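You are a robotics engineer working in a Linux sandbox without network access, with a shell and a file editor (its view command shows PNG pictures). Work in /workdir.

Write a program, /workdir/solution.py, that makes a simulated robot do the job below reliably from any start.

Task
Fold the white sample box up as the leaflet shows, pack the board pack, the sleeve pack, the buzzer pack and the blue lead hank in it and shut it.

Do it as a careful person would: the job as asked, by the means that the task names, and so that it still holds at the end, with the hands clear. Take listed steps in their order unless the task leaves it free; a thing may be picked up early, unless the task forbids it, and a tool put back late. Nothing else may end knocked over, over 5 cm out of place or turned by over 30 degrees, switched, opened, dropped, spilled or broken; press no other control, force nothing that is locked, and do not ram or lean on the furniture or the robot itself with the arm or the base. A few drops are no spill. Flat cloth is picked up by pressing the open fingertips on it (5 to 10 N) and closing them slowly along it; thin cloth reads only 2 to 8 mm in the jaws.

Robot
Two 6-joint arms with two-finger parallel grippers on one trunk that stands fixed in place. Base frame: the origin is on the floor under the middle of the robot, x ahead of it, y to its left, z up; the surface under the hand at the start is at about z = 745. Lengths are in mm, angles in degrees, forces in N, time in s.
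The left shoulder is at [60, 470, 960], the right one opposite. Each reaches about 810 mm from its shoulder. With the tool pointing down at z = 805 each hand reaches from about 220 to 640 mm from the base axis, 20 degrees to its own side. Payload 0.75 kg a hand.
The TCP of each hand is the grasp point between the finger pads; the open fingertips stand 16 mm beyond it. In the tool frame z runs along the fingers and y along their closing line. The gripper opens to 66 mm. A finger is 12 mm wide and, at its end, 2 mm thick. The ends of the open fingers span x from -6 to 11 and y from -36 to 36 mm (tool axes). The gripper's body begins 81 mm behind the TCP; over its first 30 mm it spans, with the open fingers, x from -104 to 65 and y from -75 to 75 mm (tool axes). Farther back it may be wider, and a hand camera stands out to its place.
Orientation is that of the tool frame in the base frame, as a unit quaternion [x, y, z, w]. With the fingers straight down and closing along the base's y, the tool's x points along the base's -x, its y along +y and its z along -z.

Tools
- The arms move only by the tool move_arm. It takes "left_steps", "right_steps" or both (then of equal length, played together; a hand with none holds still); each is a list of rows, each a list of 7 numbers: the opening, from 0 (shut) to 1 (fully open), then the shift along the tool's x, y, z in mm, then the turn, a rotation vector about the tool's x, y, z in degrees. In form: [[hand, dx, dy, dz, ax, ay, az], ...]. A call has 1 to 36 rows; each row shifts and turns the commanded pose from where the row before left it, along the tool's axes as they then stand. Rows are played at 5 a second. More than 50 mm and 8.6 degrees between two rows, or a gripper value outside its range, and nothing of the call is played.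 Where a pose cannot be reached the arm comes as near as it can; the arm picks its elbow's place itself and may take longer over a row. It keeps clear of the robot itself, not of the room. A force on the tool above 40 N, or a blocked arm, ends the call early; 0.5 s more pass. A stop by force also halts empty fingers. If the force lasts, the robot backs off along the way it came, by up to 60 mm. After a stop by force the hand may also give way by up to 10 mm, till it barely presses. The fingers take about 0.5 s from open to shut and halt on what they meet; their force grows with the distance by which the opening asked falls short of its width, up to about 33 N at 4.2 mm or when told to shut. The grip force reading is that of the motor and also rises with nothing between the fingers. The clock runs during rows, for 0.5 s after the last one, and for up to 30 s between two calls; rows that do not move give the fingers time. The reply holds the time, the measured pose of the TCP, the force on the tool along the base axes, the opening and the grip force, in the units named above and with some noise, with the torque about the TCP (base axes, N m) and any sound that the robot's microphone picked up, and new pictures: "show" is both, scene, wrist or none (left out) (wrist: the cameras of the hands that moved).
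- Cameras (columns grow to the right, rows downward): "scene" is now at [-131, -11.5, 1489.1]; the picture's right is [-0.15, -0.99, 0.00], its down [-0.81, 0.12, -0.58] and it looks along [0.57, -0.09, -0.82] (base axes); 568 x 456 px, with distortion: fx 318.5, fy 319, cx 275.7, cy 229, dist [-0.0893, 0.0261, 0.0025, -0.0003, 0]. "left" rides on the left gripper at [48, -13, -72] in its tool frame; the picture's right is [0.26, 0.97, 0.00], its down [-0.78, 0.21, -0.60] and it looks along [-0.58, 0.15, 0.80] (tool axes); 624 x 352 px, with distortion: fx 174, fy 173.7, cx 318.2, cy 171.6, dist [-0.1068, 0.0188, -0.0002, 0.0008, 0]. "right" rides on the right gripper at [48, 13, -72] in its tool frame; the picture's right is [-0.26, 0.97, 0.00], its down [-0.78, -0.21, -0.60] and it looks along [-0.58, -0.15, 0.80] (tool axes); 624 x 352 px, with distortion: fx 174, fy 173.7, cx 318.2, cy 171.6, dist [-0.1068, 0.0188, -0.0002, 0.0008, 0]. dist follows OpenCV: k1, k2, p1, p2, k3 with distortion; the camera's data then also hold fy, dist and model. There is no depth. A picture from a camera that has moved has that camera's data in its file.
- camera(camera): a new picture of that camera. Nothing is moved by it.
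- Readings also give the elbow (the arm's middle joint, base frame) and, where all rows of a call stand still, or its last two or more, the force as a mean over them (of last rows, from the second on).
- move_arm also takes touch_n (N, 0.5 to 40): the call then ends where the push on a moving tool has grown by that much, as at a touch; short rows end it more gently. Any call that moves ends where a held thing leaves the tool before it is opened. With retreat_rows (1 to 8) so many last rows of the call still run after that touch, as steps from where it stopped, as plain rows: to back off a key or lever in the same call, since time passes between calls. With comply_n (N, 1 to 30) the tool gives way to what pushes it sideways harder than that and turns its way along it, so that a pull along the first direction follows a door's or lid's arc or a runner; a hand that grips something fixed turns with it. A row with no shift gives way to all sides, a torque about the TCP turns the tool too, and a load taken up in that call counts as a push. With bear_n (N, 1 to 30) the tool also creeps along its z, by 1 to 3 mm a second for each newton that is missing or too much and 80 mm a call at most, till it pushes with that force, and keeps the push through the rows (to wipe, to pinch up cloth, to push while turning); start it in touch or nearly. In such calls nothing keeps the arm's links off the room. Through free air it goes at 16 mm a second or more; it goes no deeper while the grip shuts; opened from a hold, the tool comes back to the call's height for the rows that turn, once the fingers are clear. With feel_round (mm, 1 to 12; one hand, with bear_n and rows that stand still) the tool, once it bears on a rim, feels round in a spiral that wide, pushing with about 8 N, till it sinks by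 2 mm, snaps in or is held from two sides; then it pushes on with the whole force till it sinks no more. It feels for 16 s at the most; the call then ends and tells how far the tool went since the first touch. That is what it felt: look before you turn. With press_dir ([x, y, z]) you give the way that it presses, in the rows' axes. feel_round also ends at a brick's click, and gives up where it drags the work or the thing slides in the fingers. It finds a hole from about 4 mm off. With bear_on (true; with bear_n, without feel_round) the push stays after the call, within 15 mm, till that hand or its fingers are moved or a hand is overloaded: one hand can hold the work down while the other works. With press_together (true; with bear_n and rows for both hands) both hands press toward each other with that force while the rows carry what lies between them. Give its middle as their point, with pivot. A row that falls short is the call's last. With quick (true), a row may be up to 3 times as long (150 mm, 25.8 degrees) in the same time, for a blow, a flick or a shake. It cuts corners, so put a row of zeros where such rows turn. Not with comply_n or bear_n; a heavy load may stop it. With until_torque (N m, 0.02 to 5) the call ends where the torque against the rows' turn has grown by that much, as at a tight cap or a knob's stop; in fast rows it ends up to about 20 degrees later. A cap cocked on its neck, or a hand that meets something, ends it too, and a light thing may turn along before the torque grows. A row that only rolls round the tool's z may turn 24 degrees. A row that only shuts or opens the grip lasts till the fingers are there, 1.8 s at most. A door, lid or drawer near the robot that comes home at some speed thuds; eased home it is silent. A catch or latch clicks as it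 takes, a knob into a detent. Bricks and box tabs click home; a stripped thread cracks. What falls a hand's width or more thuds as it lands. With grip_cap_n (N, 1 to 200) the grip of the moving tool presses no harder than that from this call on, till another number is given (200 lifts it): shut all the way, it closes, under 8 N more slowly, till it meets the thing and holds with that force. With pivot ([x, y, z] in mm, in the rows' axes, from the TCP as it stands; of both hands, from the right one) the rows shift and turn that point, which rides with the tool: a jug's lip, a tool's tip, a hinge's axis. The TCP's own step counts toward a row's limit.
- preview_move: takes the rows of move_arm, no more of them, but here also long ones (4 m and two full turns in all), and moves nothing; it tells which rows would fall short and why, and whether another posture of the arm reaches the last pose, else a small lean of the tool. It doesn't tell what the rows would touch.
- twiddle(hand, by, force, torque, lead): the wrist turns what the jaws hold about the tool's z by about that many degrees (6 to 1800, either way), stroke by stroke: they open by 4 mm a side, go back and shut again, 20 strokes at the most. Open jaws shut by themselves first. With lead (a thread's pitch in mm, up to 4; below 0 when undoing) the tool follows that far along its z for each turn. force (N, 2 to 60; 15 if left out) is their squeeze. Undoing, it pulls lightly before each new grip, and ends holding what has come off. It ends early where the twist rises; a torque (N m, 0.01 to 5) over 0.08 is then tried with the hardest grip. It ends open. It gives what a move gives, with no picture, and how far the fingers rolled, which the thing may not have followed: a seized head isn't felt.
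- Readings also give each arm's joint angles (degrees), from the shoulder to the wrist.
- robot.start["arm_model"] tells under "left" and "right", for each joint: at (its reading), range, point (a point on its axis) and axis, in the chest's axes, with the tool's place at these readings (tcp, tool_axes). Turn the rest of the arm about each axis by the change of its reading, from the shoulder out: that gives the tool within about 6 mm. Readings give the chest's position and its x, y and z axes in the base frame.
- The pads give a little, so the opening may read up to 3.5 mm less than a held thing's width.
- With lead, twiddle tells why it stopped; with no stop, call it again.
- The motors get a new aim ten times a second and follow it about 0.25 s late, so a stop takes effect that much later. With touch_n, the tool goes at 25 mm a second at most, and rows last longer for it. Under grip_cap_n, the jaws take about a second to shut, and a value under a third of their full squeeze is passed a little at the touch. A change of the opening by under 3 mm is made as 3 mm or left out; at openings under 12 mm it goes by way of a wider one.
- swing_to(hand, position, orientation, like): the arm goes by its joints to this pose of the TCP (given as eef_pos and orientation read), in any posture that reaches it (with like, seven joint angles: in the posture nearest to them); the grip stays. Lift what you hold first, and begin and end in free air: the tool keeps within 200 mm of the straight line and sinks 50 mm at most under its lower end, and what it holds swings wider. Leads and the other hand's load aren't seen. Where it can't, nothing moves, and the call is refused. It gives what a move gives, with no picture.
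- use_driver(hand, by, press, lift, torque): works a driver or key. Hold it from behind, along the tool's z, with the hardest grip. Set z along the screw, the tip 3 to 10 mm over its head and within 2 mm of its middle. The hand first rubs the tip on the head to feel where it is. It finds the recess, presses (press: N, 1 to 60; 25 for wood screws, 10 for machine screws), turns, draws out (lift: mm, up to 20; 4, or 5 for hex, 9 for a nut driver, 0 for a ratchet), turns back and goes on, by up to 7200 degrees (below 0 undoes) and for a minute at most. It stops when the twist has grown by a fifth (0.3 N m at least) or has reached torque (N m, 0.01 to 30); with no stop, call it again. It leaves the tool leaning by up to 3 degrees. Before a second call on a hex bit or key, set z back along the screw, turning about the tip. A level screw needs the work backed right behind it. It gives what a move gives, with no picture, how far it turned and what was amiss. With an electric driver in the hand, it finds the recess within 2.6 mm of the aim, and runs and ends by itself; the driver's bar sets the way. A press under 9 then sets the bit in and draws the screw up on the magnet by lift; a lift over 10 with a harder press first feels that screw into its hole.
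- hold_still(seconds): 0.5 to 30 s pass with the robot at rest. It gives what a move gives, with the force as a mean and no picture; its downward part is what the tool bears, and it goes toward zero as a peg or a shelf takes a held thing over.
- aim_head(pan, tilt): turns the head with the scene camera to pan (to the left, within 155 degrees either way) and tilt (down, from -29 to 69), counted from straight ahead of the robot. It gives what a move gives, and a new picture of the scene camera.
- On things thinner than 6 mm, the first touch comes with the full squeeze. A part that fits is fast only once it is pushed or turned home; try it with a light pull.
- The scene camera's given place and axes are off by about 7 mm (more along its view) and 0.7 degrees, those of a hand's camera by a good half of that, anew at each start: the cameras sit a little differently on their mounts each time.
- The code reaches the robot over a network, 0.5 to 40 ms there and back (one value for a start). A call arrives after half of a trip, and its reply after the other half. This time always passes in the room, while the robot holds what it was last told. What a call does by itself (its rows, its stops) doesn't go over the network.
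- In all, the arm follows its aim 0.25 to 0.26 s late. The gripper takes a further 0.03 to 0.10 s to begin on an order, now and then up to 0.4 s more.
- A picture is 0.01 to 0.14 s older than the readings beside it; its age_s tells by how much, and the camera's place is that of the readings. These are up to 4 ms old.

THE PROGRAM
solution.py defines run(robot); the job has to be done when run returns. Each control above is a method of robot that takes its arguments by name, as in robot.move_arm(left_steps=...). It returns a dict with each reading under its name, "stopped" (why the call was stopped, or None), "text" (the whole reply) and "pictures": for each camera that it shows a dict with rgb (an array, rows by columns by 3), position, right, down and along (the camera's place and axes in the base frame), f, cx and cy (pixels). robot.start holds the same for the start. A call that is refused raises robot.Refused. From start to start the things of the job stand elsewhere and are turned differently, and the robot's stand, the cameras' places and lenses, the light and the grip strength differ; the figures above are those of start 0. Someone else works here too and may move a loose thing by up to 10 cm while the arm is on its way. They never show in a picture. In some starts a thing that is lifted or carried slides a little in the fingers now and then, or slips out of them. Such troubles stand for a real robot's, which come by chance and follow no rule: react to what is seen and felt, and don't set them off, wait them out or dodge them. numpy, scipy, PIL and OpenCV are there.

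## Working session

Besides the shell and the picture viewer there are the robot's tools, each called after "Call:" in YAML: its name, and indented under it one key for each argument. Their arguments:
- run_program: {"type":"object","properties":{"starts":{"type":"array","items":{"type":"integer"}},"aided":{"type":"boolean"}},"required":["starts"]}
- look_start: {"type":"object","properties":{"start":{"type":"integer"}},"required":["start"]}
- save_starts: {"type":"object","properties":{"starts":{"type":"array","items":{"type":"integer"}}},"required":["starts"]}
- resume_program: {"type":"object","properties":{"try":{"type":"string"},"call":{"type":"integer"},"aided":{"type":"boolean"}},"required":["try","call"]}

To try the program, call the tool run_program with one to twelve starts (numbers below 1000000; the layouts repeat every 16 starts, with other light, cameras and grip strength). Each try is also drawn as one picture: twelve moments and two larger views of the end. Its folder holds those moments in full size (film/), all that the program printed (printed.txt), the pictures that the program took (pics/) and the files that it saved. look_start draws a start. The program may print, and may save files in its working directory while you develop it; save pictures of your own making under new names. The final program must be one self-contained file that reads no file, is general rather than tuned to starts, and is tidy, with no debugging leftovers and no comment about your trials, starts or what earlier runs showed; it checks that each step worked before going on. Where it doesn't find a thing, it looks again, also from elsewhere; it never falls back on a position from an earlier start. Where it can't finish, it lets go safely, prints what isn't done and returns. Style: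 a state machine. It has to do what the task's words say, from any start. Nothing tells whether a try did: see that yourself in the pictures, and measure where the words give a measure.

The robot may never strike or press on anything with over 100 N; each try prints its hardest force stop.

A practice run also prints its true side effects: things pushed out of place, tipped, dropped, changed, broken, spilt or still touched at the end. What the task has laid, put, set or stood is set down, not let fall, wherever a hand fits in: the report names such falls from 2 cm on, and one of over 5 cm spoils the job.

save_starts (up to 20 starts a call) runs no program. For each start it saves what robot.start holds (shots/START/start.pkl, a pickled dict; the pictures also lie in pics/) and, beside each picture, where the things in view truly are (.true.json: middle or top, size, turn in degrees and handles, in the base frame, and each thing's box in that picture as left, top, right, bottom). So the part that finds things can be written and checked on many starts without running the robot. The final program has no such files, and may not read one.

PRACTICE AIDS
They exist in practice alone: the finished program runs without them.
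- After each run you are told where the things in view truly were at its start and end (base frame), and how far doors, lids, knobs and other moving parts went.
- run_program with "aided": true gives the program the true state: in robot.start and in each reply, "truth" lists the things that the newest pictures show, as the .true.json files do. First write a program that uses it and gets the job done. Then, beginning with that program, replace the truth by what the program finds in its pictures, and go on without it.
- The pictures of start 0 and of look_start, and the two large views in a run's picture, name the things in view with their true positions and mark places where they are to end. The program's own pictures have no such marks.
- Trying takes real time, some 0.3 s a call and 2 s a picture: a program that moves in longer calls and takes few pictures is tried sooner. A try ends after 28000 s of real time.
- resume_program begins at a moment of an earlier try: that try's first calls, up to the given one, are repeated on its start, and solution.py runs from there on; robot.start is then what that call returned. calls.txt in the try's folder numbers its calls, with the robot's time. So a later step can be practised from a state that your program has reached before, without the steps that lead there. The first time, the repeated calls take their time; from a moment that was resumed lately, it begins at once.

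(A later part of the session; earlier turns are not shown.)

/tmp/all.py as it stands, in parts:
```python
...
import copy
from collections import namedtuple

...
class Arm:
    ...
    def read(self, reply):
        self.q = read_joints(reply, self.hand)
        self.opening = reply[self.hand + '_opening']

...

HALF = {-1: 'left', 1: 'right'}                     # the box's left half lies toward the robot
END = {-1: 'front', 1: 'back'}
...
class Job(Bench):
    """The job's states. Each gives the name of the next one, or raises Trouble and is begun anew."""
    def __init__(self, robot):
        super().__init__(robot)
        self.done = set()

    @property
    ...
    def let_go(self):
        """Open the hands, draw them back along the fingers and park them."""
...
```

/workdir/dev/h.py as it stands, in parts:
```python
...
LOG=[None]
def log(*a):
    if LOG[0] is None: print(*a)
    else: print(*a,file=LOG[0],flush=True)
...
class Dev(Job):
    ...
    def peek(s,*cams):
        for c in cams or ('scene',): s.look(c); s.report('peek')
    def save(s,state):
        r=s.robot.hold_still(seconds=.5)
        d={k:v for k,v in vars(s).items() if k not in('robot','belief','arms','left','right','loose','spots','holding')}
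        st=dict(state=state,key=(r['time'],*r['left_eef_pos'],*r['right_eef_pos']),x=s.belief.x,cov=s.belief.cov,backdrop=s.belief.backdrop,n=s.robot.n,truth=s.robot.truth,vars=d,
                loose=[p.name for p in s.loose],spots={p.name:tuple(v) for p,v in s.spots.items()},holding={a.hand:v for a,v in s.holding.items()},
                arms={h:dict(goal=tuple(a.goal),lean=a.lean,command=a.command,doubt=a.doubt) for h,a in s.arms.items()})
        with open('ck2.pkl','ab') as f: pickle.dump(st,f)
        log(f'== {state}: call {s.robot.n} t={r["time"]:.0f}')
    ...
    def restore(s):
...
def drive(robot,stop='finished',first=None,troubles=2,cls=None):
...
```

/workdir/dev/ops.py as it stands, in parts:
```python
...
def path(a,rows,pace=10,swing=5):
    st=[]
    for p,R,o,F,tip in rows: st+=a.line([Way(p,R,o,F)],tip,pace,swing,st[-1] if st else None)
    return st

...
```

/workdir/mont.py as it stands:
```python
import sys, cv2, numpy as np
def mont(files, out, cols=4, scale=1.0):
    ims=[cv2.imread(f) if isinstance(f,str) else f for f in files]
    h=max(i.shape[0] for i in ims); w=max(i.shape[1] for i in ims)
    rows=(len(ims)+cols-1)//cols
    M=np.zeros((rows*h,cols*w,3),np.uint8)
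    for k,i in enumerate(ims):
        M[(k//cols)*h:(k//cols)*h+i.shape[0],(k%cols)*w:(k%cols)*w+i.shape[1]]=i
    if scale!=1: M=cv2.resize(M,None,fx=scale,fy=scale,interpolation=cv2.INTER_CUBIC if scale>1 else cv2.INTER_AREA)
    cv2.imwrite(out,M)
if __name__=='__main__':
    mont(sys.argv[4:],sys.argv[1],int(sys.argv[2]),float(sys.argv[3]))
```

```bash
cd /workdir; sed -n 290,560p src/e_job.py; cat src/z_run.py; cat dev/h.py; cat solution.py
```

```text
        self.move(arm, *[way(angle, flip) for angle in np.linspace(0, 147, 20)], swing=8)
        self.wait(12)
        held = arm.opening > 0.8
        self.move(arm, *[way(angle, flip) for angle in np.linspace(147, 88, 9)], *dwell(3, opening=20),
                  way(88, flip, 75), swing=8)
        if not held:
            raise Trouble(f'the {ear} slipped out')
        self.belief.bend(ear, 87)
        self.belief.bend(HALF[s] + ' side', 89.5, 1.5)
        self.done.add(ear)

    def ears(self):
        self.pin()
        for e in (1, -1):
            for s in (1, -1):
                if f'{HALF[s]} {END[e]} ear' not in self.done:
                    self.fold_ear(s, e)
        self.release(self.right)
        return 'front'

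    # ------------------------------------------------------------ the front wall

    def see_front(self, *expected):
        """How far up the front wall is."""
        names = 'front', 'top', 'inner'
        for name in names:
            self.belief.bend(name, 0, 6)
        shapes = expected, (0, 0, 0), (35, 0, 0), (50, 46, 52)
        self.locate('right', 'scene', guesses=[dict(zip(names, shape)) for shape in shapes])
        return self.belief.angle('front')

    def front(self):
        """The left hand lifts the blank so that the right fingers get under its front end and push the wall up."""
        left, right = self.left, self.right
        self.hold_side()
        self.carry(left, self.work_x, 130)
        self.approach(right, self.box.way((-10, -215, 60), leaning(40), 0))
        box, (p, R) = self.box, left.pose(left.goal.q)
        self.move(right, box.way((-10, -202, 14)), Way(), free=True)
        self.move(left, Way(p + 30 * EZ, turn(box.axes[:, 0] * rad(-5)) @ R), pace=8)
        self.move(right, box.way((-10, -182, 10)), pace=8)
        self.play({right: right.line([box.way((-10, -170, 18)), box.way((-5, -150, 30))], pace=4),
                   left: left.line([Way(p, R)], pace=4)})
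        self.move(right, box.way((0, -125, 36)), box.way((10, -105, 40)), box.way((10, -83, 40), push=3 * EY),
                  box.way((10, -200, 40), push=0), box.way((10, -215, 95)), pace=8)
        if self.see_front(35, 0, 0) < 20:
            raise Trouble('the front wall does not come up')
        return 'roll'

    def roll(self):
        """One finger keeps the front wall up while the other turns the inner wall over and down."""
        arm = self.right
        self.hold_side()
        self.carry(self.left, self.work_x, 25)
        self.approach(arm, self.box.way((10, -205, 95), leaning(40), 0), 95)
        box, self.heard = self.box, ''

        def way(angle, radius, lean, opening, force=4):
            a = rad(angle)
            normal = V(0, np.cos(a), -np.sin(a))
            point = V(10, -76 + radius * np.sin(a), 52 + radius * np.cos(a)) - 4.5 * normal
            return box.way(point, leaning(lean), opening, force * normal, V(0, opening / 2, 16))

        if self.belief.angle('top') + self.belief.angle('inner') < 50:
            self.move(arm, *[box.way((10, y, z)) for y, z in ((-200, 42), (-160, 40), (-125, 30), (-83, 40))], pace=10)
            self.move(arm, way(0, 15, 40, 0), way(15, 30, 40, 0), way(35, 36, 30, 0), way(60, 36, 20, 20),
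                      way(75, 36, 12, 40), way(90, 36, 8, 50), pace=8)
        else:
            self.move(arm, *[box.way((10, y, z), leaning(lean), JAW, tip=V(0, -JAW / 2, 16)) for y, z, lean in
                             ((-190, 60, 50), (-140, 30, 55), (-110, 28, 55), (-83, 36, 45), (-83, 40, 20))], pace=10)
        self.move(arm, way(105, 36, 4, 50, 5), way(120, 36, 0, 47, 6), way(135, 36, 0, 40, 7), pace=8)
        self.move(arm, way(150, 36, 0, 30, 5), way(165, 36, 0, 20, 2), box.way((10, -75.8, 26), None, 0, 0), pace=8)
        return self.slide_home(10)

    def slide_home(self, x):
        """Pinch both walls together, then slide down them with a light grip, which draws the tabs into their slots."""
        arm, box = self.right, self.box
        self.move(arm, *dwell(5, opening=0), grip_cap_n=200)
        for squeeze, height in ((10, 20), (14, 14), (18, 8)):
            if 6 < arm.opening < 12 and self.heard.count('click') < 2:
                self.move(arm, *dwell(3), grip_cap_n=squeeze)
                self.move(arm, box.way((x, -75.8, height), push=-squeeze * EZ), *dwell(8), pace=3)
        self.move(arm, Way(push=0), *dwell(4, opening=25), box.way((x, -75.8, 95)), grip_cap_n=200)
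        if self.see_front(90, 80, 100) < 80:
            raise Trouble('the inner wall does not stay down')
        if self.heard.count('click') < 2:
            return 'lock'
        for name, angle in (('front', 89.6), ('top', 81), ('inner', 99)):
            self.belief.bend(name, angle)
        return 'back'

    def lock(self):
        """The double wall stands, but a tab has not clicked."""
        x = 40 if 'lock' in self.done else -40
        self.done ^= {'lock'}
        self.hold_side()
        self.approach(self.right, self.box.way((x, -75.8, 80), leaning(0), 36))
        self.move(self.right, self.box.way((x, -75.8, 26)), pace=12)
        if self.slide_home(x) == 'lock':
            raise Trouble('the inner wall does not lock')
        return 'back'

    # ------------------------------------------------------------ the back wall, the wings and the flap

    def see_lid(self, *cameras, **options):
        self.belief.bend('back', self.belief.angle('back'), 5)
        self.belief.bend('lid', self.belief.angle('lid'), 4)
        self.locate(*cameras, **options)

    def at_flap(self, off=0.0, pitch=0.0, opening=None, push=0.0, **angles):
        return self.panel('flap', pitch, angles).way((0, 296 + off, 0), tool(-EY, x=-EX), opening, -push * EY)

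    def back(self):
        """The left hand takes the lid by its flap and raises it with the back wall."""
        left, right = self.left, self.right
        self.hold_front()
        self.carry(right, 389, 25)
        self.travel(left, self.at_flap(55, 30, JAW, back=-2, lid=-1), 140)
        with self.tipped(30):
            self.move(left, self.at_flap(0, 30, back=-2, lid=-1))
            self.holding[left] = 'flap'
            self.grip(left, 0.8, 5, 'the flap', 6)
            stages = [(30 * max(0, 1 - 2 * k), -2 + 90 * k, -1 + 9 * min(1, 3 * k)) for k in np.linspace(0, 1, 22)]
            self.play({left: left.line([self.at_flap(0, pitch, back=back, lid=lid) for pitch, back, lid in stages], 30, 7),
                       right: right.line([self.at_front(pitch) for pitch, _, _ in stages], 30, 7)})
            self.wait(15)
            self.move(left, self.at_flap(back=88, lid=16), pace=8)
            self.move(left, *[self.at_flap(push=10 * np.sin(np.pi * k), back=88 - 50 * k, lid=16 + 44 * k)
                              for k in np.linspace(0, 1, 12)])
            self.wait(4)
            self.move(left, *[self.at_flap(back=38, lid=60 - 35 * k) for k in np.linspace(0, 1, 8)], pace=30)
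        self.belief.bend('back', 37)
        self.belief.bend('lid', 25)
        self.see_lid('scene', 'left', guesses=[{}, {'back': 20}, {'back': 0, 'lid': 0}])
        if self.belief.angle('back') < 30:
            raise Trouble('the back wall does not stay up')
        return 'wings'

    def fold_wing(self, s):
        """Grip a wing from the lid's end and twist it well past square."""
        arm, wing = self.left, HALF[s] + ' wing'
        fingers = V(-s * np.sin(rad(20)), -np.cos(rad(20)), 0)

        def way(angle, off=0.0, opening=None):
            frame = self.panel(wing, pitch, {wing: angle})
            return frame.way(V(s * 113, 242, 0) - off * fingers, tool(fingers, x=-s * EX), opening)

        self.carry(self.right, *((365, 30, 18) if s > 0 else (389, 30, -5)))
        self.see_lid('scene', 'right')
        pitch = np.clip(74 - self.belief.angle('back') - self.belief.angle('lid'), 0, 30)
        self.travel(arm, way(0, 50, JAW), 240)
        with self.tipped(pitch):
            self.move(arm, way(0))
            self.holding[arm] = wing
            self.grip(arm, 0.8, 5, 'the ' + wing, 6)
            self.move(arm, *[way(angle) for angle in np.linspace(0, 155, 22)], swing=8)
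            self.wait(15)
            self.move(arm, *[way(angle) for angle in np.linspace(155, 90, 9)], swing=8)
        self.belief.bend(wing, 88, 5)
        self.see_lid('scene', 'left', guesses=[{wing: angle} for angle in (88, 30, 0)])
        if self.belief.angle(wing) < 75:
            raise Trouble(f'the {wing} does not stay in')
        self.done.add(wing)

    def wings(self):
        self.hold_front()
        for s in (1, -1):
            if HALF[s] + ' wing' not in self.done:
                self.fold_wing(s)
        return 'flap'

    def flap(self):
        arm, back = self.left, self.belief.angle('back')
        self.hold_front()
        self.travel(arm, self.at_flap(52, opening=JAW), 250)
        self.move(arm, self.at_flap(2))
        self.holding[arm] = 'flap'
        self.grip(arm, 0.8, 5, 'the flap', 6)
        self.move(arm, *[self.at_flap(2, back=back - 12 * k, flap=110 * k) for k in np.linspace(0, 1, 16)], swing=8)
        self.move(arm, *[self.at_flap(2, back=back - 12 * k, flap=55 + 55 * k) for k in np.linspace(1, 0, 9)], swing=8)
        self.release(arm)
        self.belief.bend('flap', 53, 8)
        self.see_lid('scene', 'left', guesses=[{'flap': angle} for angle in (53, 0)])
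        if self.belief.angle('flap') < 35:
            raise Trouble('the flap does not stay in')
        return 'fill'

    # ------------------------------------------------------------ packing and shutting

    def fill(self):
        self.locate('scene', 'right')
        if norm(self.box.origin[:2] - (self.work_x, -10)) > 22 or abs(self.belief['place'][2]) > rad(7):
            self.hold_front()
            self.carry(self.right, self.work_x, -10)
        self.release(self.right)
        self.park(self.left, height=self.headroom)
        while self.loose:
            pack = self.loose[0]
            held = self.pick(pack)
            self.put(pack, held, self.box.point(*BERTHS[pack], CARD), self.belief['place'][2], 66)
            self.loose.remove(pack)
            self.locate('right', 'scene')
        return 'shut'

    def behind_lid(self, back, lid, on_lid=0.0, on_wall=0.0, off=0.0):
        """The left hand's way with one fingertip behind the back wall and the other behind the lid."""
        box, angles = self.box, {'back': back, 'lid': lid}
        wall, top = self.panel('back', angles=angles), self.panel('lid', angles=angles)
        low = box.local(wall.point(0, 111, -CARD / 2))
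        high = min((box.local(top.point(0, y, -CARD / 2)) for y in np.arange(170, 200, 0.5)),
                   key=lambda point: abs(norm(point - low) - JAW))
        axes = leaning(max(28, deg(np.arctan2(low[1] - high[1], high[2] - low[2]))) - 90)
        return box.way(high + axes[:, 1] * JAW / 2 - off * axes[:, 2], axes, JAW,
                       on_lid * top.axes[:, 2] @ box.axes - on_wall * EY)

    def astride(self, upper, lower, forward=0.0, down=0.0):
        """The right hand's way with one fingertip on the lid and the other before the flap."""
        upper, lower = V(0, *upper), V(0, *lower)
        gap = upper - lower
        return self.box.way((upper + lower) / 2, leaning(deg(np.arctan2(gap[2], gap[1]))), min(JAW, norm(gap)),
                            (0, forward, -down))

    def shut(self):
        """The left hand brings the lid over, the right hand tucks the flap in and presses the lid down."""
        left, right, astride, behind = self.left, self.right, self.astride, self.behind_lid
        self.approach(right, self.box.way((0, -110, 75), leaning(45), 0), 75)
        self.move(right, self.box.way((0, -90, 38)), self.box.way((0, -82, 38)), pace=10)
        self.see_lid('scene', 'right', moved=3)
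        box, back, lid = self.box, self.belief.angle('back'), self.belief.angle('lid')
        start = behind(back, lid, off=70)
        self.travel(left, start._replace(point=start.point + 60 * box.axes[:, 1]), 240)
        self.move(left, start, behind(back, lid, off=5), free=True)
        self.move(left, *[behind(back + (90 - back) * k, lid + (35 - lid) * k, 2 * k) for k in np.linspace(0, 1, 12)],
                  *[behind(90, 35 + 31 * k, 3, 1.5 * (1 - k)) for k in np.linspace(0, 1, 10)])
        for name, angle in (('back', 90), ('lid', 66)):
            self.belief.bend(name, angle)
        self.move(right, box.way((0, -130, 42)), box.way((0, -135, 140), leaning(20)), astride((-38, 145), (-104, 145)),
                  astride((-38, 106), (-103, 95), 0, 1), pace=15)
        self.move(left, box.way((0, 85, 80), leaning(-45), JAW, 0), box.way((0, 100, 75), opening=0), Way(),
                  box.way((0, 90, 46)), box.way((0, 77, 46)), pace=8)
        self.move(right, astride((-35, 106), (-92, 95), 0, .5), astride((-33, 106), (-82, 92), 0, .5),
                  astride((-30, 106), (-74, 88), .5, .5), astride((-28, 106), (-66, 84), 1, .5),
                  astride((-28, 106), (-62, 81), 1.5, .5), pace=4)
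        self.move(right, astride((-31, 96), (-63, 71), 1.5, 1), astride((-34, 84), (-66, 59), 1.5, 1), pace=4)
        self.move(right, astride((-36, 76), (-76, 60), 0, 1.5), astride((-40, 70), (-86, 64), 0, 2),
                  astride((-42, 54), (-88, 60), 0, 3), pace=4)
        self.wait(25)
        self.move(left, box.way((0, 140, 70)), pace=10)
        self.move(right, Way(push=0), box.way((0, -100, 120)), pace=10)
        for name, angle in (('back', 89), ('lid', 92), ('flap', 88)):
            self.belief.bend(name, angle)
        return 'inspect'

    def inspect(self):
        self.park(self.left, self.right)
        self.wait(10)
        self.see_lid('scene', guesses=[{}, {'lid': 75}, {'back': 60, 'lid': 45, 'flap': 60}])
        if self.belief.angle('back') + self.belief.angle('lid') < 174:
            return 'shut'
        return 'finished'

    def let_go(self):
        """Open the hands, draw them back along the fingers and park them."""
        self.holding.clear()
        for arm in (self.right, self.left):
            p, R = arm.pose(arm.goal.q)
            for ways in (dwell(4, opening=min(JAW, arm.opening + 20), push=0), [Way(p - 50 * R[:, 2])]):
                with contextlib.suppress(Trouble):
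                    self.move(arm, *ways, pace=12, grip_cap_n=200)
        for arm in (self.right, self.left):
            with contextlib.suppress(Trouble):
                self.park(arm, height=self.headroom)
# dev harness: executes src/*, adds logging, checkpoints and dry runs
import sys,pickle,glob,json,os,time,traceback,types
sys.path.insert(0,'/workdir/dev'); sys.path.insert(0,'/workdir')
for _f in sorted(glob.glob('/workdir/src/*.py')):
    if not _f.endswith('z_run.py'): _src=globals().get('_src','')+open(_f).read()
_src+=open('/workdir/src/z_run.py').read()
open('/tmp/all.py','w').write(_src); exec(compile(_src,'/tmp/all.py','exec'))
from mont import mont
np.set_printoptions(precision=1,suppress=True,linewidth=220)
TN={'left side':'ls','right side':'rs','left front ear':'lfe','right front ear':'rfe','left back ear':'lbe','right back ear':'rbe','front':'fw','top':'top','inner':'in','back':'bw','lid':'lid','left wing':'lw','right wing':'rw','flap':'flap'}
def cname(k): return {'front wall':'front','wall top':'top','inner wall':'inner','back wall':'back'}.get(k,k.replace('lid wing','wing').replace('lid flap','flap'))
LOG=[None]
def log(*a):
    if LOG[0] is None: print(*a)
    else: print(*a,file=LOG[0],flush=True)
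class Spy:
    """wraps robot: counts calls, keeps the truth"""
    def __init__(s,robot): s._r=robot; s.start=robot.start; s.n=0; s.truth={}; s.Refused=robot.Refused; s.t=0; s.fresh=set(); s.took(robot.start)
    def took(s,r):
        s.last=r; s.t=r.get('time',s.t); s.fresh=set()
        for t in r.get('truth',[]) or []:
            k=cname(t['name'].replace('white sample box','').strip() or 'box'); s.truth[k]=t; s.fresh.add(k)
        if r.get('heard'): log('   HEARD',s.n,r['heard'])
        return r
    def __getattr__(s,k):
        f=getattr(s._r,k)
        def g(**a):
            r=f(**a); s.n+=1; return s.took(r)
        return g
def truebox(spy):
    G={'right side':(86.5,0),'left side':(-86.5,0),'back':(0,79),'front':(0,-79),'box':(0,0)}; T=spy.truth
    ks=[k for k in G if k in spy.fresh]
    if len(ks)<3: return None
    A=np.array([G[k] for k in ks],float); B=np.array([T[k].get('pivot',T[k]['centre'])[:2] for k in ks])
    a=(A-A.mean(0))@[1,1j]; b=(B-B.mean(0))@[1,1j]; y=np.angle((b*a.conj()).sum())
    return np.r_[B.mean(0)-rz(y)[:2,:2]@A.mean(0),y]
def overlay(b,v,x=None,sc=2,full=False):
    x=b.x if x is None else x
    im=cv2.resize(v.rgb[...,::-1],None,fx=sc,fy=sc,interpolation=cv2.INTER_CUBIC)
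    faces,pick,uv,n=b.contour(v,x)
    P=lambda p:tuple(int(round(a*sc+(sc-1)/2)) for a in p)
    if full:
        for p in v.project(b.camera(v,x),b.rim(x,faces)): cv2.circle(im,P(p),0,(255,0,0),-1)
    if len(pick):
        off,found=b.find_edges(v,uv,n,2.5)
        for p,o,f in zip(uv,off,found): cv2.circle(im,P(p),1,(0,200,0) if f and abs(o)<1.2 else (0,0,255),-1)
    return im
def loadview(f,q=None):
    c=json.load(open(f[:-3]+'json')); c['rgb']=cv2.imread(f)[...,::-1].copy(); return View(f.split('_')[-1][:-4],c,q)
def records(path):
    with open(path,'rb') as fh:
        try:
            while 1: yield pickle.load(fh)
        except EOFError: pass
def rundir(r): return r if os.path.isdir(r) else sorted(glob.glob(f'/workdir/runs/{r}*'))[-1]
def views(run):
    """(picture number, view, belief before it, truth) of a run"""
    d=rundir(run); out={}
    for r in records(d+'/views.pkl'):
        b=Belief(); b.x,b.cov,b.backdrop=r['x'],r['cov'],r['backdrop']; out[r['n']]=(View(r['name'],{**r['pic'],'rgb':cv2.imdecode(r['png'],1)},r['q']),b,r['truth'])
    return out
PACKS={p.name:p for p in (BOARD,SLEEVE,BUZZER,HANK)}
def site():
    fr=[f for f in traceback.extract_stack() if f.filename.endswith('all.py') and f.name not in('move','play','travel','look','sight','locate','grip','wait','approach','see_lid','<listcomp>','<genexpr>','run')]
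    return f'{fr[-1].name}:{fr[-1].lineno}' if fr else 'exp'
_find_pack=find_pack
def find_pack(belief,view,pack,*a,**k):
    sp=_find_pack(belief,view,pack,*a,**k); t=SPY[0].truth.get(pack.name) if SPY else None
    log(f'    {pack.name[:6]} {sp.score:.2f} at',sp.point[:2],round(deg(sp.yaw)),*(('err',(sp.point-t['centre'])[:2],round((deg(sp.yaw)-t['yaw']+90)%180-90),'tilt',t['tilt'],'z',t['centre'][2]) if t and pack.name in SPY[0].fresh else ()))
    return sp
SPY=[]; WATCH=[]
class Dev(Job):
    def __init__(s,robot):
        super().__init__(Spy(robot)); SPY[:]=[s.robot]
    def play(s,plans,**k):
        try: super().play(plans,**k)
        finally:
            for a in plans: log(f'[{s.robot.n}] {site()} {a.hand[0]}',s.box.local(a.where(a.goal.tip)),'lag',a.lag()@s.box.axes,'o',a.opening,s.watch())
    def watch(s):
        r=s.robot; t=truebox(r); ks=[k for k in WATCH if k in r.truth]
        return ' '.join(f"{TN[k]}{'' if k in r.fresh else '?'}={r.truth[k]['now']:.0f}" for k in ks if abs(r.truth[k]['now'])>.5)
    def look(s,name,aim=None):
        v=super().look(name,aim); r=s.robot; b=s.belief; pic={k:x for k,x in r.last['pictures'][name].items() if k!='rgb'}
        with open('views.pkl','ab') as f: pickle.dump(dict(n=r.n,name=name,pic=pic,png=cv2.imencode('.png',v.rgb)[1],q=v.q,x=b.x,cov=b.cov,backdrop=b.backdrop,truth={k:r.truth[k] for k in r.fresh}),f)
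        return v
    def report(s,tag):
        r,b=s.robot,s.belief; t=truebox(r); P=V(1,1,180/np.pi)
        log(f'[{r.n}] {site()} {tag}',b['place']*P,*(('err',(b['place']-t)*P) if t is not None else ()),
            ' '.join(f"{TN[k]}={b.angle(k):.0f}/{r.truth[k]['now']:.0f}" for k in CREASES if k in r.truth and (abs(r.truth[k]['now']-b.angle(k))>3.5 or b.cov[b.crease(k),b.crease(k)]>rad(1.5)**2 or k in WATCH and b.angle(k))))
    def sight(s,camera,**k):
        v=super().sight(camera,**k); s.report(f'SEE {camera} {FITS[-1] if v else ("FAIL",TRIED[-4:])}'); return v
    def calibrate_arm(s,arm,target):
        n=len(FITS)
        try: super().calibrate_arm(arm,target)
        finally: b=s.belief; s.report(f'CAL {FITS[n:]} {deg(b[arm.hand+" joints"])} {b[arm.hand+" mount"][:3]} z {b["box"][3]:.1f} glare {b[arm.hand+" glare"]}')
    def peek(s,*cams):
        for c in cams or ('scene',): s.look(c); s.report('peek')
    def save(s,state):
        r=s.robot.hold_still(seconds=.5)
        d={k:v for k,v in vars(s).items() if k not in('robot','belief','arms','left','right','loose','spots','holding')}
        st=dict(state=state,key=(r['time'],*r['left_eef_pos'],*r['right_eef_pos']),x=s.belief.x,cov=s.belief.cov,backdrop=s.belief.backdrop,n=s.robot.n,truth=s.robot.truth,vars=d,
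                loose=[p.name for p in s.loose],spots={p.name:tuple(v) for p,v in s.spots.items()},holding={a.hand:v for a,v in s.holding.items()},
                arms={h:dict(goal=tuple(a.goal),lean=a.lean,command=a.command,doubt=a.doubt) for h,a in s.arms.items()})
        with open('ck2.pkl','ab') as f: pickle.dump(st,f)
        log(f'== {state}: call {s.robot.n} t={r["time"]:.0f}')
    def load(s,st):
        b=s.belief; b.x,b.cov,b.backdrop=st['x'],st['cov'],st['backdrop']; s.robot.n=st['n']; s.robot.truth={**st['truth'],**s.robot.truth}; vars(s).update(st['vars'])
        s.loose=[PACKS[n] for n in st['loose']]; s.spots={PACKS[n]:Spot(*v) for n,v in st['spots'].items()}; s.holding={s.arms[h]:v for h,v in st['holding'].items()}
        for h,a in s.arms.items():
            d=st['arms'][h]; a.goal=Step(*d['goal']); a.lean,a.command,a.doubt=d['lean'],d['command'],d['doubt']
        return st['state']
    def restore(s):
        r=s.robot.start
        if r['time']==0: return 'survey'
        key=V(r['time'],*r['left_eef_pos'],*r['right_eef_pos'])
        for f in sorted(glob.glob('/workdir/runs/*/ck2.pkl'))[::-1]:
            for st in records(f):
                d=np.abs(V(*st['key'])-key)
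                if d[0]<.06 and d[1:].max()<.8: return s.load(st)
        raise SystemExit('no checkpoint')
FITS,TRIED=[],[]
_adopt,_fit=Belief.adopt,Belief.fit
def _a(s,f): FITS.append((f.good,f.bad)); _adopt(s,f)
def _f(s,*a,**k): f=_fit(s,*a,**k); TRIED.append((f.good,f.bad)); return f
Belief.adopt,Belief.fit=_a,_f
def drive(robot,stop='finished',first=None,troubles=2,cls=None):
    LOG[0]=open('log.txt','w'); j=(cls or Dev)(robot); state=j.restore(); state=first or state; t0=time.time(); n=0; trail=[]
    while state not in (stop,'finished'):
        try: new=getattr(j,state)(); trail.append(state); state=new
        except Trouble as e:
            m=f'TROUBLE in {state} call {j.robot.n}: {e} '+str([t.lineno for t in traceback.extract_tb(sys.exc_info()[2]) if t.filename.endswith('all.py')]); log(m); print(m); n+=1
            j.peek('scene','left','right'); j.let_go()
            if n>troubles: break
        except Exception: log(traceback.format_exc()); print(traceback.format_exc(-2)); break
        j.save(state)
    print('ended at',state,'t',round(j.robot.t),'calls',j.robot.n,'real',round(time.time()-t0))
    return j
import sys; sys.path.insert(0,'/workdir/dev')
from h import *
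WATCH[:]=['back','lid','flap','left wing','right wing']
def run(robot): drive(robot,troubles=0)
```

```bash
cd /workdir; ls runs | tr '\n' ' '; grep -h "TROUBLE" runs/*/log.txt | cut -c1-170 | tail -40; cat dev/dryrun.py | head -110; ls runs/051_start2
```

```text
002_start1 003_start1 004_start1 005_start1 005_start2 006_start15 007_start2 008_start4 009_start4 010_start14 010_start9 011_start9 012_start9 013_start9 014_start9 015_start9 016_start9 017_start9 018_start9 019_start9 020_start9 021_start9 022_start9 023_start9 024_start9 025_start9 026_start9 027_start9 028_start9 029_start9 030_start9 031_start9 032_start9 033_start9 034_start9 035_start9 036_start9 037_start9 038_start9 039_start9 040_start9 041_start9 042_start9 043_start0 043_start2 044_start2 045_start2 046_start2 047_start2 048_start2 049_start2 050_start2 051_start2 TROUBLE in lock call 190: the box is not seen [1323, 813, 799]
TROUBLE in back call 209: the back wall does not stay up [1373]
TROUBLE in wings call 222: the left arm does not reach [ 426.  114. 1027.] [1409, 1392, 1187, 1169, 728, 656]
TROUBLE in wings call 237: the left wing does not stay in [1410, 1403]
# dry runs with a perfect world: python3 dev/dryrun.py LAYOUTS [stop]
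import os; os.environ['OMP_NUM_THREADS']='1'
import h
from h import *
from scipy.spatial import cKDTree
def _box(x,y,z,d=9):
    g=[np.linspace(a,b,max(2,int((b-a)/d)+1)) for a,b in (x,y,z)]; P=np.stack(np.meshgrid(*g,indexing='ij'),-1)
    m=np.ones(P.shape[:3],bool); m[1:-1,1:-1,1:-1]=False; return P[m]
import functools
@functools.lru_cache(None)
def hand_points(hand,opening):
    o=opening/2; F=[]
    for z in np.arange(16,-82,-6.):
        k=min(1,(16-z)/66); x0,x1=-6-42*k,6+(8 if z<-35 else 0); t=2+24*k
        for s in (1,-1): F+=[(x,s*(o+y),z) for x in np.linspace(x0,x1,5) for y in (0,t)]
    cy=-13*SIDE[hand]
    return dict(finger=np.array(F),rail=_box((-35,15),(-78,78),(-107,-81)),cam=_box((38,65),(cy-14,cy+14),(-96,-70)),mount=_box((-104,-35),(-25,25),(-135,-81)),body=_box((-35,15),(-25,25),(-215,-107)))
@functools.lru_cache(None)
def panel_grid(k):
    o=PANELS[k][3]; g=np.stack(np.meshgrid(np.arange(o[:,0].min(),o[:,0].max(),6),np.arange(o[:,1].min(),o[:,1].max(),6)),-1).reshape(-1,2)
    g=np.r_[g[[cv2.pointPolygonTest(o.astype('f4'),tuple(p),False)>=0 for p in g.tolist()]],RIM[RIM_PANEL==list(PANELS).index(k)][:,:2]]
    return np.c_[g,0*g[:,0]]
def clearances(rig,plans):
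    n=max(map(len,plans.values())); CP={k:panel_grid(k)@R.T+t for k,(R,t) in rig.belief.frames().items()}
    for p,sp in rig.spots.items(): CP[p.name[:6]]=_box((-p.length/2,p.length/2),(-p.width/2,p.width/2),(0,p.height))@rz(sp.yaw).T+sp.point
    names=np.concatenate([[k]*len(p) for k,p in CP.items()]); T=cKDTree(np.vstack(list(CP.values()))); worst={}
    def note(k,d): worst[k]=min(worst.get(k,1e9),d)
    for i in sorted(set(range(0,n,3))|{n-1}):
        cl={}
        for h,a in rig.arms.items():
            st=plans[a][((i+1)*len(plans[a])-1)//n] if a in plans else a.goal; p,R=a.pose(st.q,TCP)
            cl[h]={k:P@R.T+p for k,P in hand_points(h,round(st.opening)).items()}
            _,_,O,_=chain(h,st.q); fore=O[3]+np.linspace(0,1,12)[:,None]*(O[2]-O[3]); cl[h]['fore']=np.vstack([fore+30*d for d in np.r_[np.eye(3),-np.eye(3)]])
            if a in plans:
                m=np.minimum(st.q-LOW,HIGH-st.q); note(f'{h[0]} q{m.argmin()} limit',deg(m.min())*8); note(f'{h[0]} elbow',(deg(st.q[2])-12)*1.5); note(f'{h[0]} wrist sing',abs(deg(st.q[4]))*2)
                for k,P in cl[h].items():
                    if k!='finger':
                        d,j=T.query(P,distance_upper_bound=30)
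                        if d.min()<30: note(f'{h[0]} {k}-{names[j[d.argmin()]]}',d.min())
                        note(f'{h[0]} {k}-table',P[:,2].min()-TABLE)
                    Q=P[(P[:,1]>-10)&(P[:,2]<TABLE+310)]
                    if len(Q): note(f'{h[0]} {k}-leaflet',(rig.leaf+.3*(Q[:,2]-TABLE)-Q[:,0]).min())
                    note(f'{h[0]} {k}-platform',np.maximum(P[:,0]-170,P[:,2]-833).min())
        if norm(cl['left']['rail'][0]-cl['right']['rail'][0])<420:
            Tr=cKDTree(np.vstack(list(cl['right'].values()))); nr=np.concatenate([[k]*len(p) for k,p in cl['right'].items()])
            for k,P in cl['left'].items():
                d,j=Tr.query(P,distance_upper_bound=30)
                if d.min()<30: note(f'l {k}-r {nr[j[d.argmin()]]}',d.min())
    return {k:round(float(v)) for k,v in worst.items() if v<12}
TB=[(194,-448,554),(234,-324,618),(282,-316,670),(334,-368,715),(242,-368,610),(194,-432,574),(294,-324,670),(290,-480,666),(230,-424,626),(242,-432,626),(274,-336,650),(210,-408,590),(238,-376,605),(338,-320,722),(214,-392,554),(238,-440,600)]
class FakeRobot:
    Refused=KeyError
    def __init__(s,l): s.start=pickle.load(open(f'/workdir/shots/{l}/start.pkl','rb'))
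    def __getattr__(s,k): return lambda **a:None
class Any(float):
    """an opening that passes every check"""
    def __lt__(s,o): return True
    def __gt__(s,o): return True
class Dry(Job):
    def __init__(s,l):
        super().__init__(FakeRobot(l)); s.T={}; s.l=l; s.leaf=TB[l][2]; s.rows=0; s.strokes=0
        for c in ('left','right','scene'): s.T.update({t['name']:t for t in json.load(open(f'/workdir/shots/{l}/pics/000_{c}.true.json'))['things']})
        s.true={p:Spot(V(*s.T[p.name]['centre'][:2],TABLE),rad(s.T[p.name]['yaw']),1) for p in s.loose}
        h.find_table=lambda *a:TB[l]; h.find_pack=lambda b,v,p,*a,**k:s.true[p]
        s.belief.fit=lambda v,g=None:Fit(s.belief.x,s.belief.cov,100,0); s.first=True
    def take(s,r): pass
    def look(s,n):
        if VERB=='2' and n!='scene': print('   ',n,deg(s.arms[n].q).round())
        return True
    def wait(s,t): s.rows+=5*t
    def sight(s,camera,moved=0,guesses=({},),turns=0,aim=None):
        if s.first: t=s.T['white sample box']; s.belief.x[:3]=*t['centre'][:2],rad(t['yaw']); s.first=False
        g=dict(guesses[-1 if any(k.endswith('side') for k in guesses[0]) else 0])
        for k in g:
            if k.endswith('side') and len(guesses)==5: g[k]=(0,15,32)[s.strokes%3]; s.strokes+=1
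        s.belief.x[:]=s.belief.bent(g); return True
    def play(s,plans,**k):
        c=clearances(s,plans) if CHECK else {}; s.rows+=max(map(len,plans.values()))+2.5; w=site()
        if c: print('  ',w,c)
        for a,st in plans.items():
            a.goal=st[-1]; a.q=a.goal.q; a.opening=min(66,2*abs(a.goal.tip[1])) or a.goal.opening or 2
        if 'grip_cap_n' in k and w.startswith('pick'): s.right.opening=s.cur.width
        if w.startswith('put'): s.right.opening=s.cur.width
        if w.startswith('roll') and not a.goal.opening: s.right.opening=8.3
        s.heard+='click'
    def grip(s,arm,low,high,what,rows=5,**o): super().grip(arm,-1,99,what,rows,**o); arm.opening=(low+high)/2
    def raise_side(s,k): p=super().raise_side(k); VERB and print('   side',k,p.lean,p.most); return p
    def fold_ear(s,a,e): VERB and print('   ear',a,e); super().fold_ear(a,e)
    def pick(s,p): s.cur=p; return super().pick(p)
    def drag(s,p): super().drag(p); s.true[p]=s.spots[p]
    def put(s,p,held,point,yaw,*a,**k): super().put(p,held,point,yaw,*a,**k); s.true[p]=Spot(point,yaw,1); VERB=='3' and print('   put',p.name,point[:2],min(norm(point-o.point) for q,o in s.true.items() if q!=p).round())
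CHECK=not os.environ.get('NOCHECK'); VERB=os.environ.get('VERB')
if __name__=='__main__':
    for l in (range(16) if sys.argv[1]=='all' else map(int,sys.argv[1].split(','))):
        j=Dry(l); state='survey'; print('layout',l); stop=sys.argv[2] if len(sys.argv)>2 else 'finished'; frm=sys.argv[3] if len(sys.argv)>3 else 'survey'; C=CHECK; CHECK=False
        try:
            while state!=stop:
                if state==frm: CHECK=C
                state=getattr(j,state)()
        except Trouble as e: print('   TROUBLE',state,e,[t.lineno for t in traceback.extract_tb(sys.exc_info()[2]) if t.filename.endswith('all.py')])
        CHECK=C; VERB and print('   time',j.rows/5)
calls.txt
ck2.pkl
film
film.png
log.txt
pics
printed.txt
solution.py
views.pkl
```

```bash
cd /workdir; python3 - <<'E'
import re
p='src/a_base.py'; s=open(p).read()
s=s.replace("from collections import namedtuple","from collections import Counter, namedtuple")
open(p,'w').write(s)
p='src/e_job.py'; s=open(p).read()
s=s.replace("        self.done = set()\n","        self.done, self.tries = set(), Counter()\n")
open(p,'w').write(s)
s=open('src/z_run.py').read()
s+='''
    def step(self, state):
        """Carry out a state and give the next one."""
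        self.tries[state] += 1
        try:
            return getattr(self, state)()
        except (Trouble, self.robot.Refused) as trouble:
            self.note(state, trouble)
            self.let_go()
            return state

    @staticmethod
    def note(state, trouble):
        print(f'{state}: {trouble}')


def run(robot):
    job, state = Job(robot), 'survey'
    while state != 'finished' and job.tries[state] < MOST_TRIES:
        state = job.step(state)
    if state != 'finished':
        job.let_go()
        print('Not done:', ', '.join(dict.fromkeys(list(STATES.values())[list(STATES).index(state):])))
'''
open('src/z_run.py','w').write(s)
p='src/e_job.py'; s=open(p).read()
s=s.replace("HALF = {-1","""STATES = {
    'survey': 'finding the box', 'calibrate': 'finding the box', 'clear': 'making room',
    'sides': 'sides up', 'square': 'sides up', 'ears': 'ears in', 'front': 'front wall up',
    'roll': 'inner wall into its slots', 'lock': 'inner wall into its slots', 'back': 'back wall up',
    'wings': 'wings in', 'flap': 'flap in', 'fill': 'packing', 'shut': 'lid shut', 'inspect': 'lid shut',
}
MOST_TRIES = 6
HALF = {-1""",1)
open(p,'w').write(s)
s=open('dev/h.py').read()
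i=s.index('def drive(')
s=s[:i]+'''def drive(robot,stop='finished',first=None,troubles=2,cls=None):
    LOG[0]=open('log.txt','w'); j=(cls or Dev)(robot); state=j.restore(); state=first or state; t0=time.time(); n=[0]
    def note(state,e):
        m=f'TROUBLE in {state} call {j.robot.n}: {e} '+str([t.lineno for t in traceback.extract_tb(e.__traceback__) if t.filename.endswith('all.py')][1:]); log(m); print(m); n[0]+=1
        j.peek('scene','left','right')
    j.note=note
    while state not in (stop,'finished') and j.tries[state]<MOST_TRIES and n[0]<=troubles:
        try: state=j.step(state)
        except Exception: log(traceback.format_exc()); print(traceback.format_exc(-2)); break
        j.save(state)
    print('ended at',state,'t',round(j.robot.t),'calls',j.robot.n,'real',round(time.time()-t0))
    return j
'''
open('dev/h.py','w').write(s)
open('build.py','w').write('''import glob,sys
src=open('/workdir/src/head.txt').read()+''.join(open(f).read() for f in sorted(glob.glob('/workdir/src/*.py')))
compile(src,'solution.py','exec'); open(sys.argv[1] if len(sys.argv)>1 else '/workdir/solution.py','w').write(src); print(len(src.splitlines()),'lines, widest',max(map(len,src.splitlines())))
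''')
open('src/head.txt','w').write('''"""Fold the sample box as its leaflet shows, pack the four packs in it and shut it.

The job is a state machine (class Job). The box is modelled as hinged panels, whose outline is fitted to the
pictures; the same fit calibrates the arms and cameras at the start.
"""
''')
E
cat > solution.py <<'E'
import sys; sys.path.insert(0,'/workdir/dev')
from h import *
WATCH[:]=['left side','right side','front','back','lid','flap','left wing','right wing']
def run(robot): drive(robot,troubles=1)
E
python3 build.py /tmp/built.py
```

```text
1553 lines, widest 123
```

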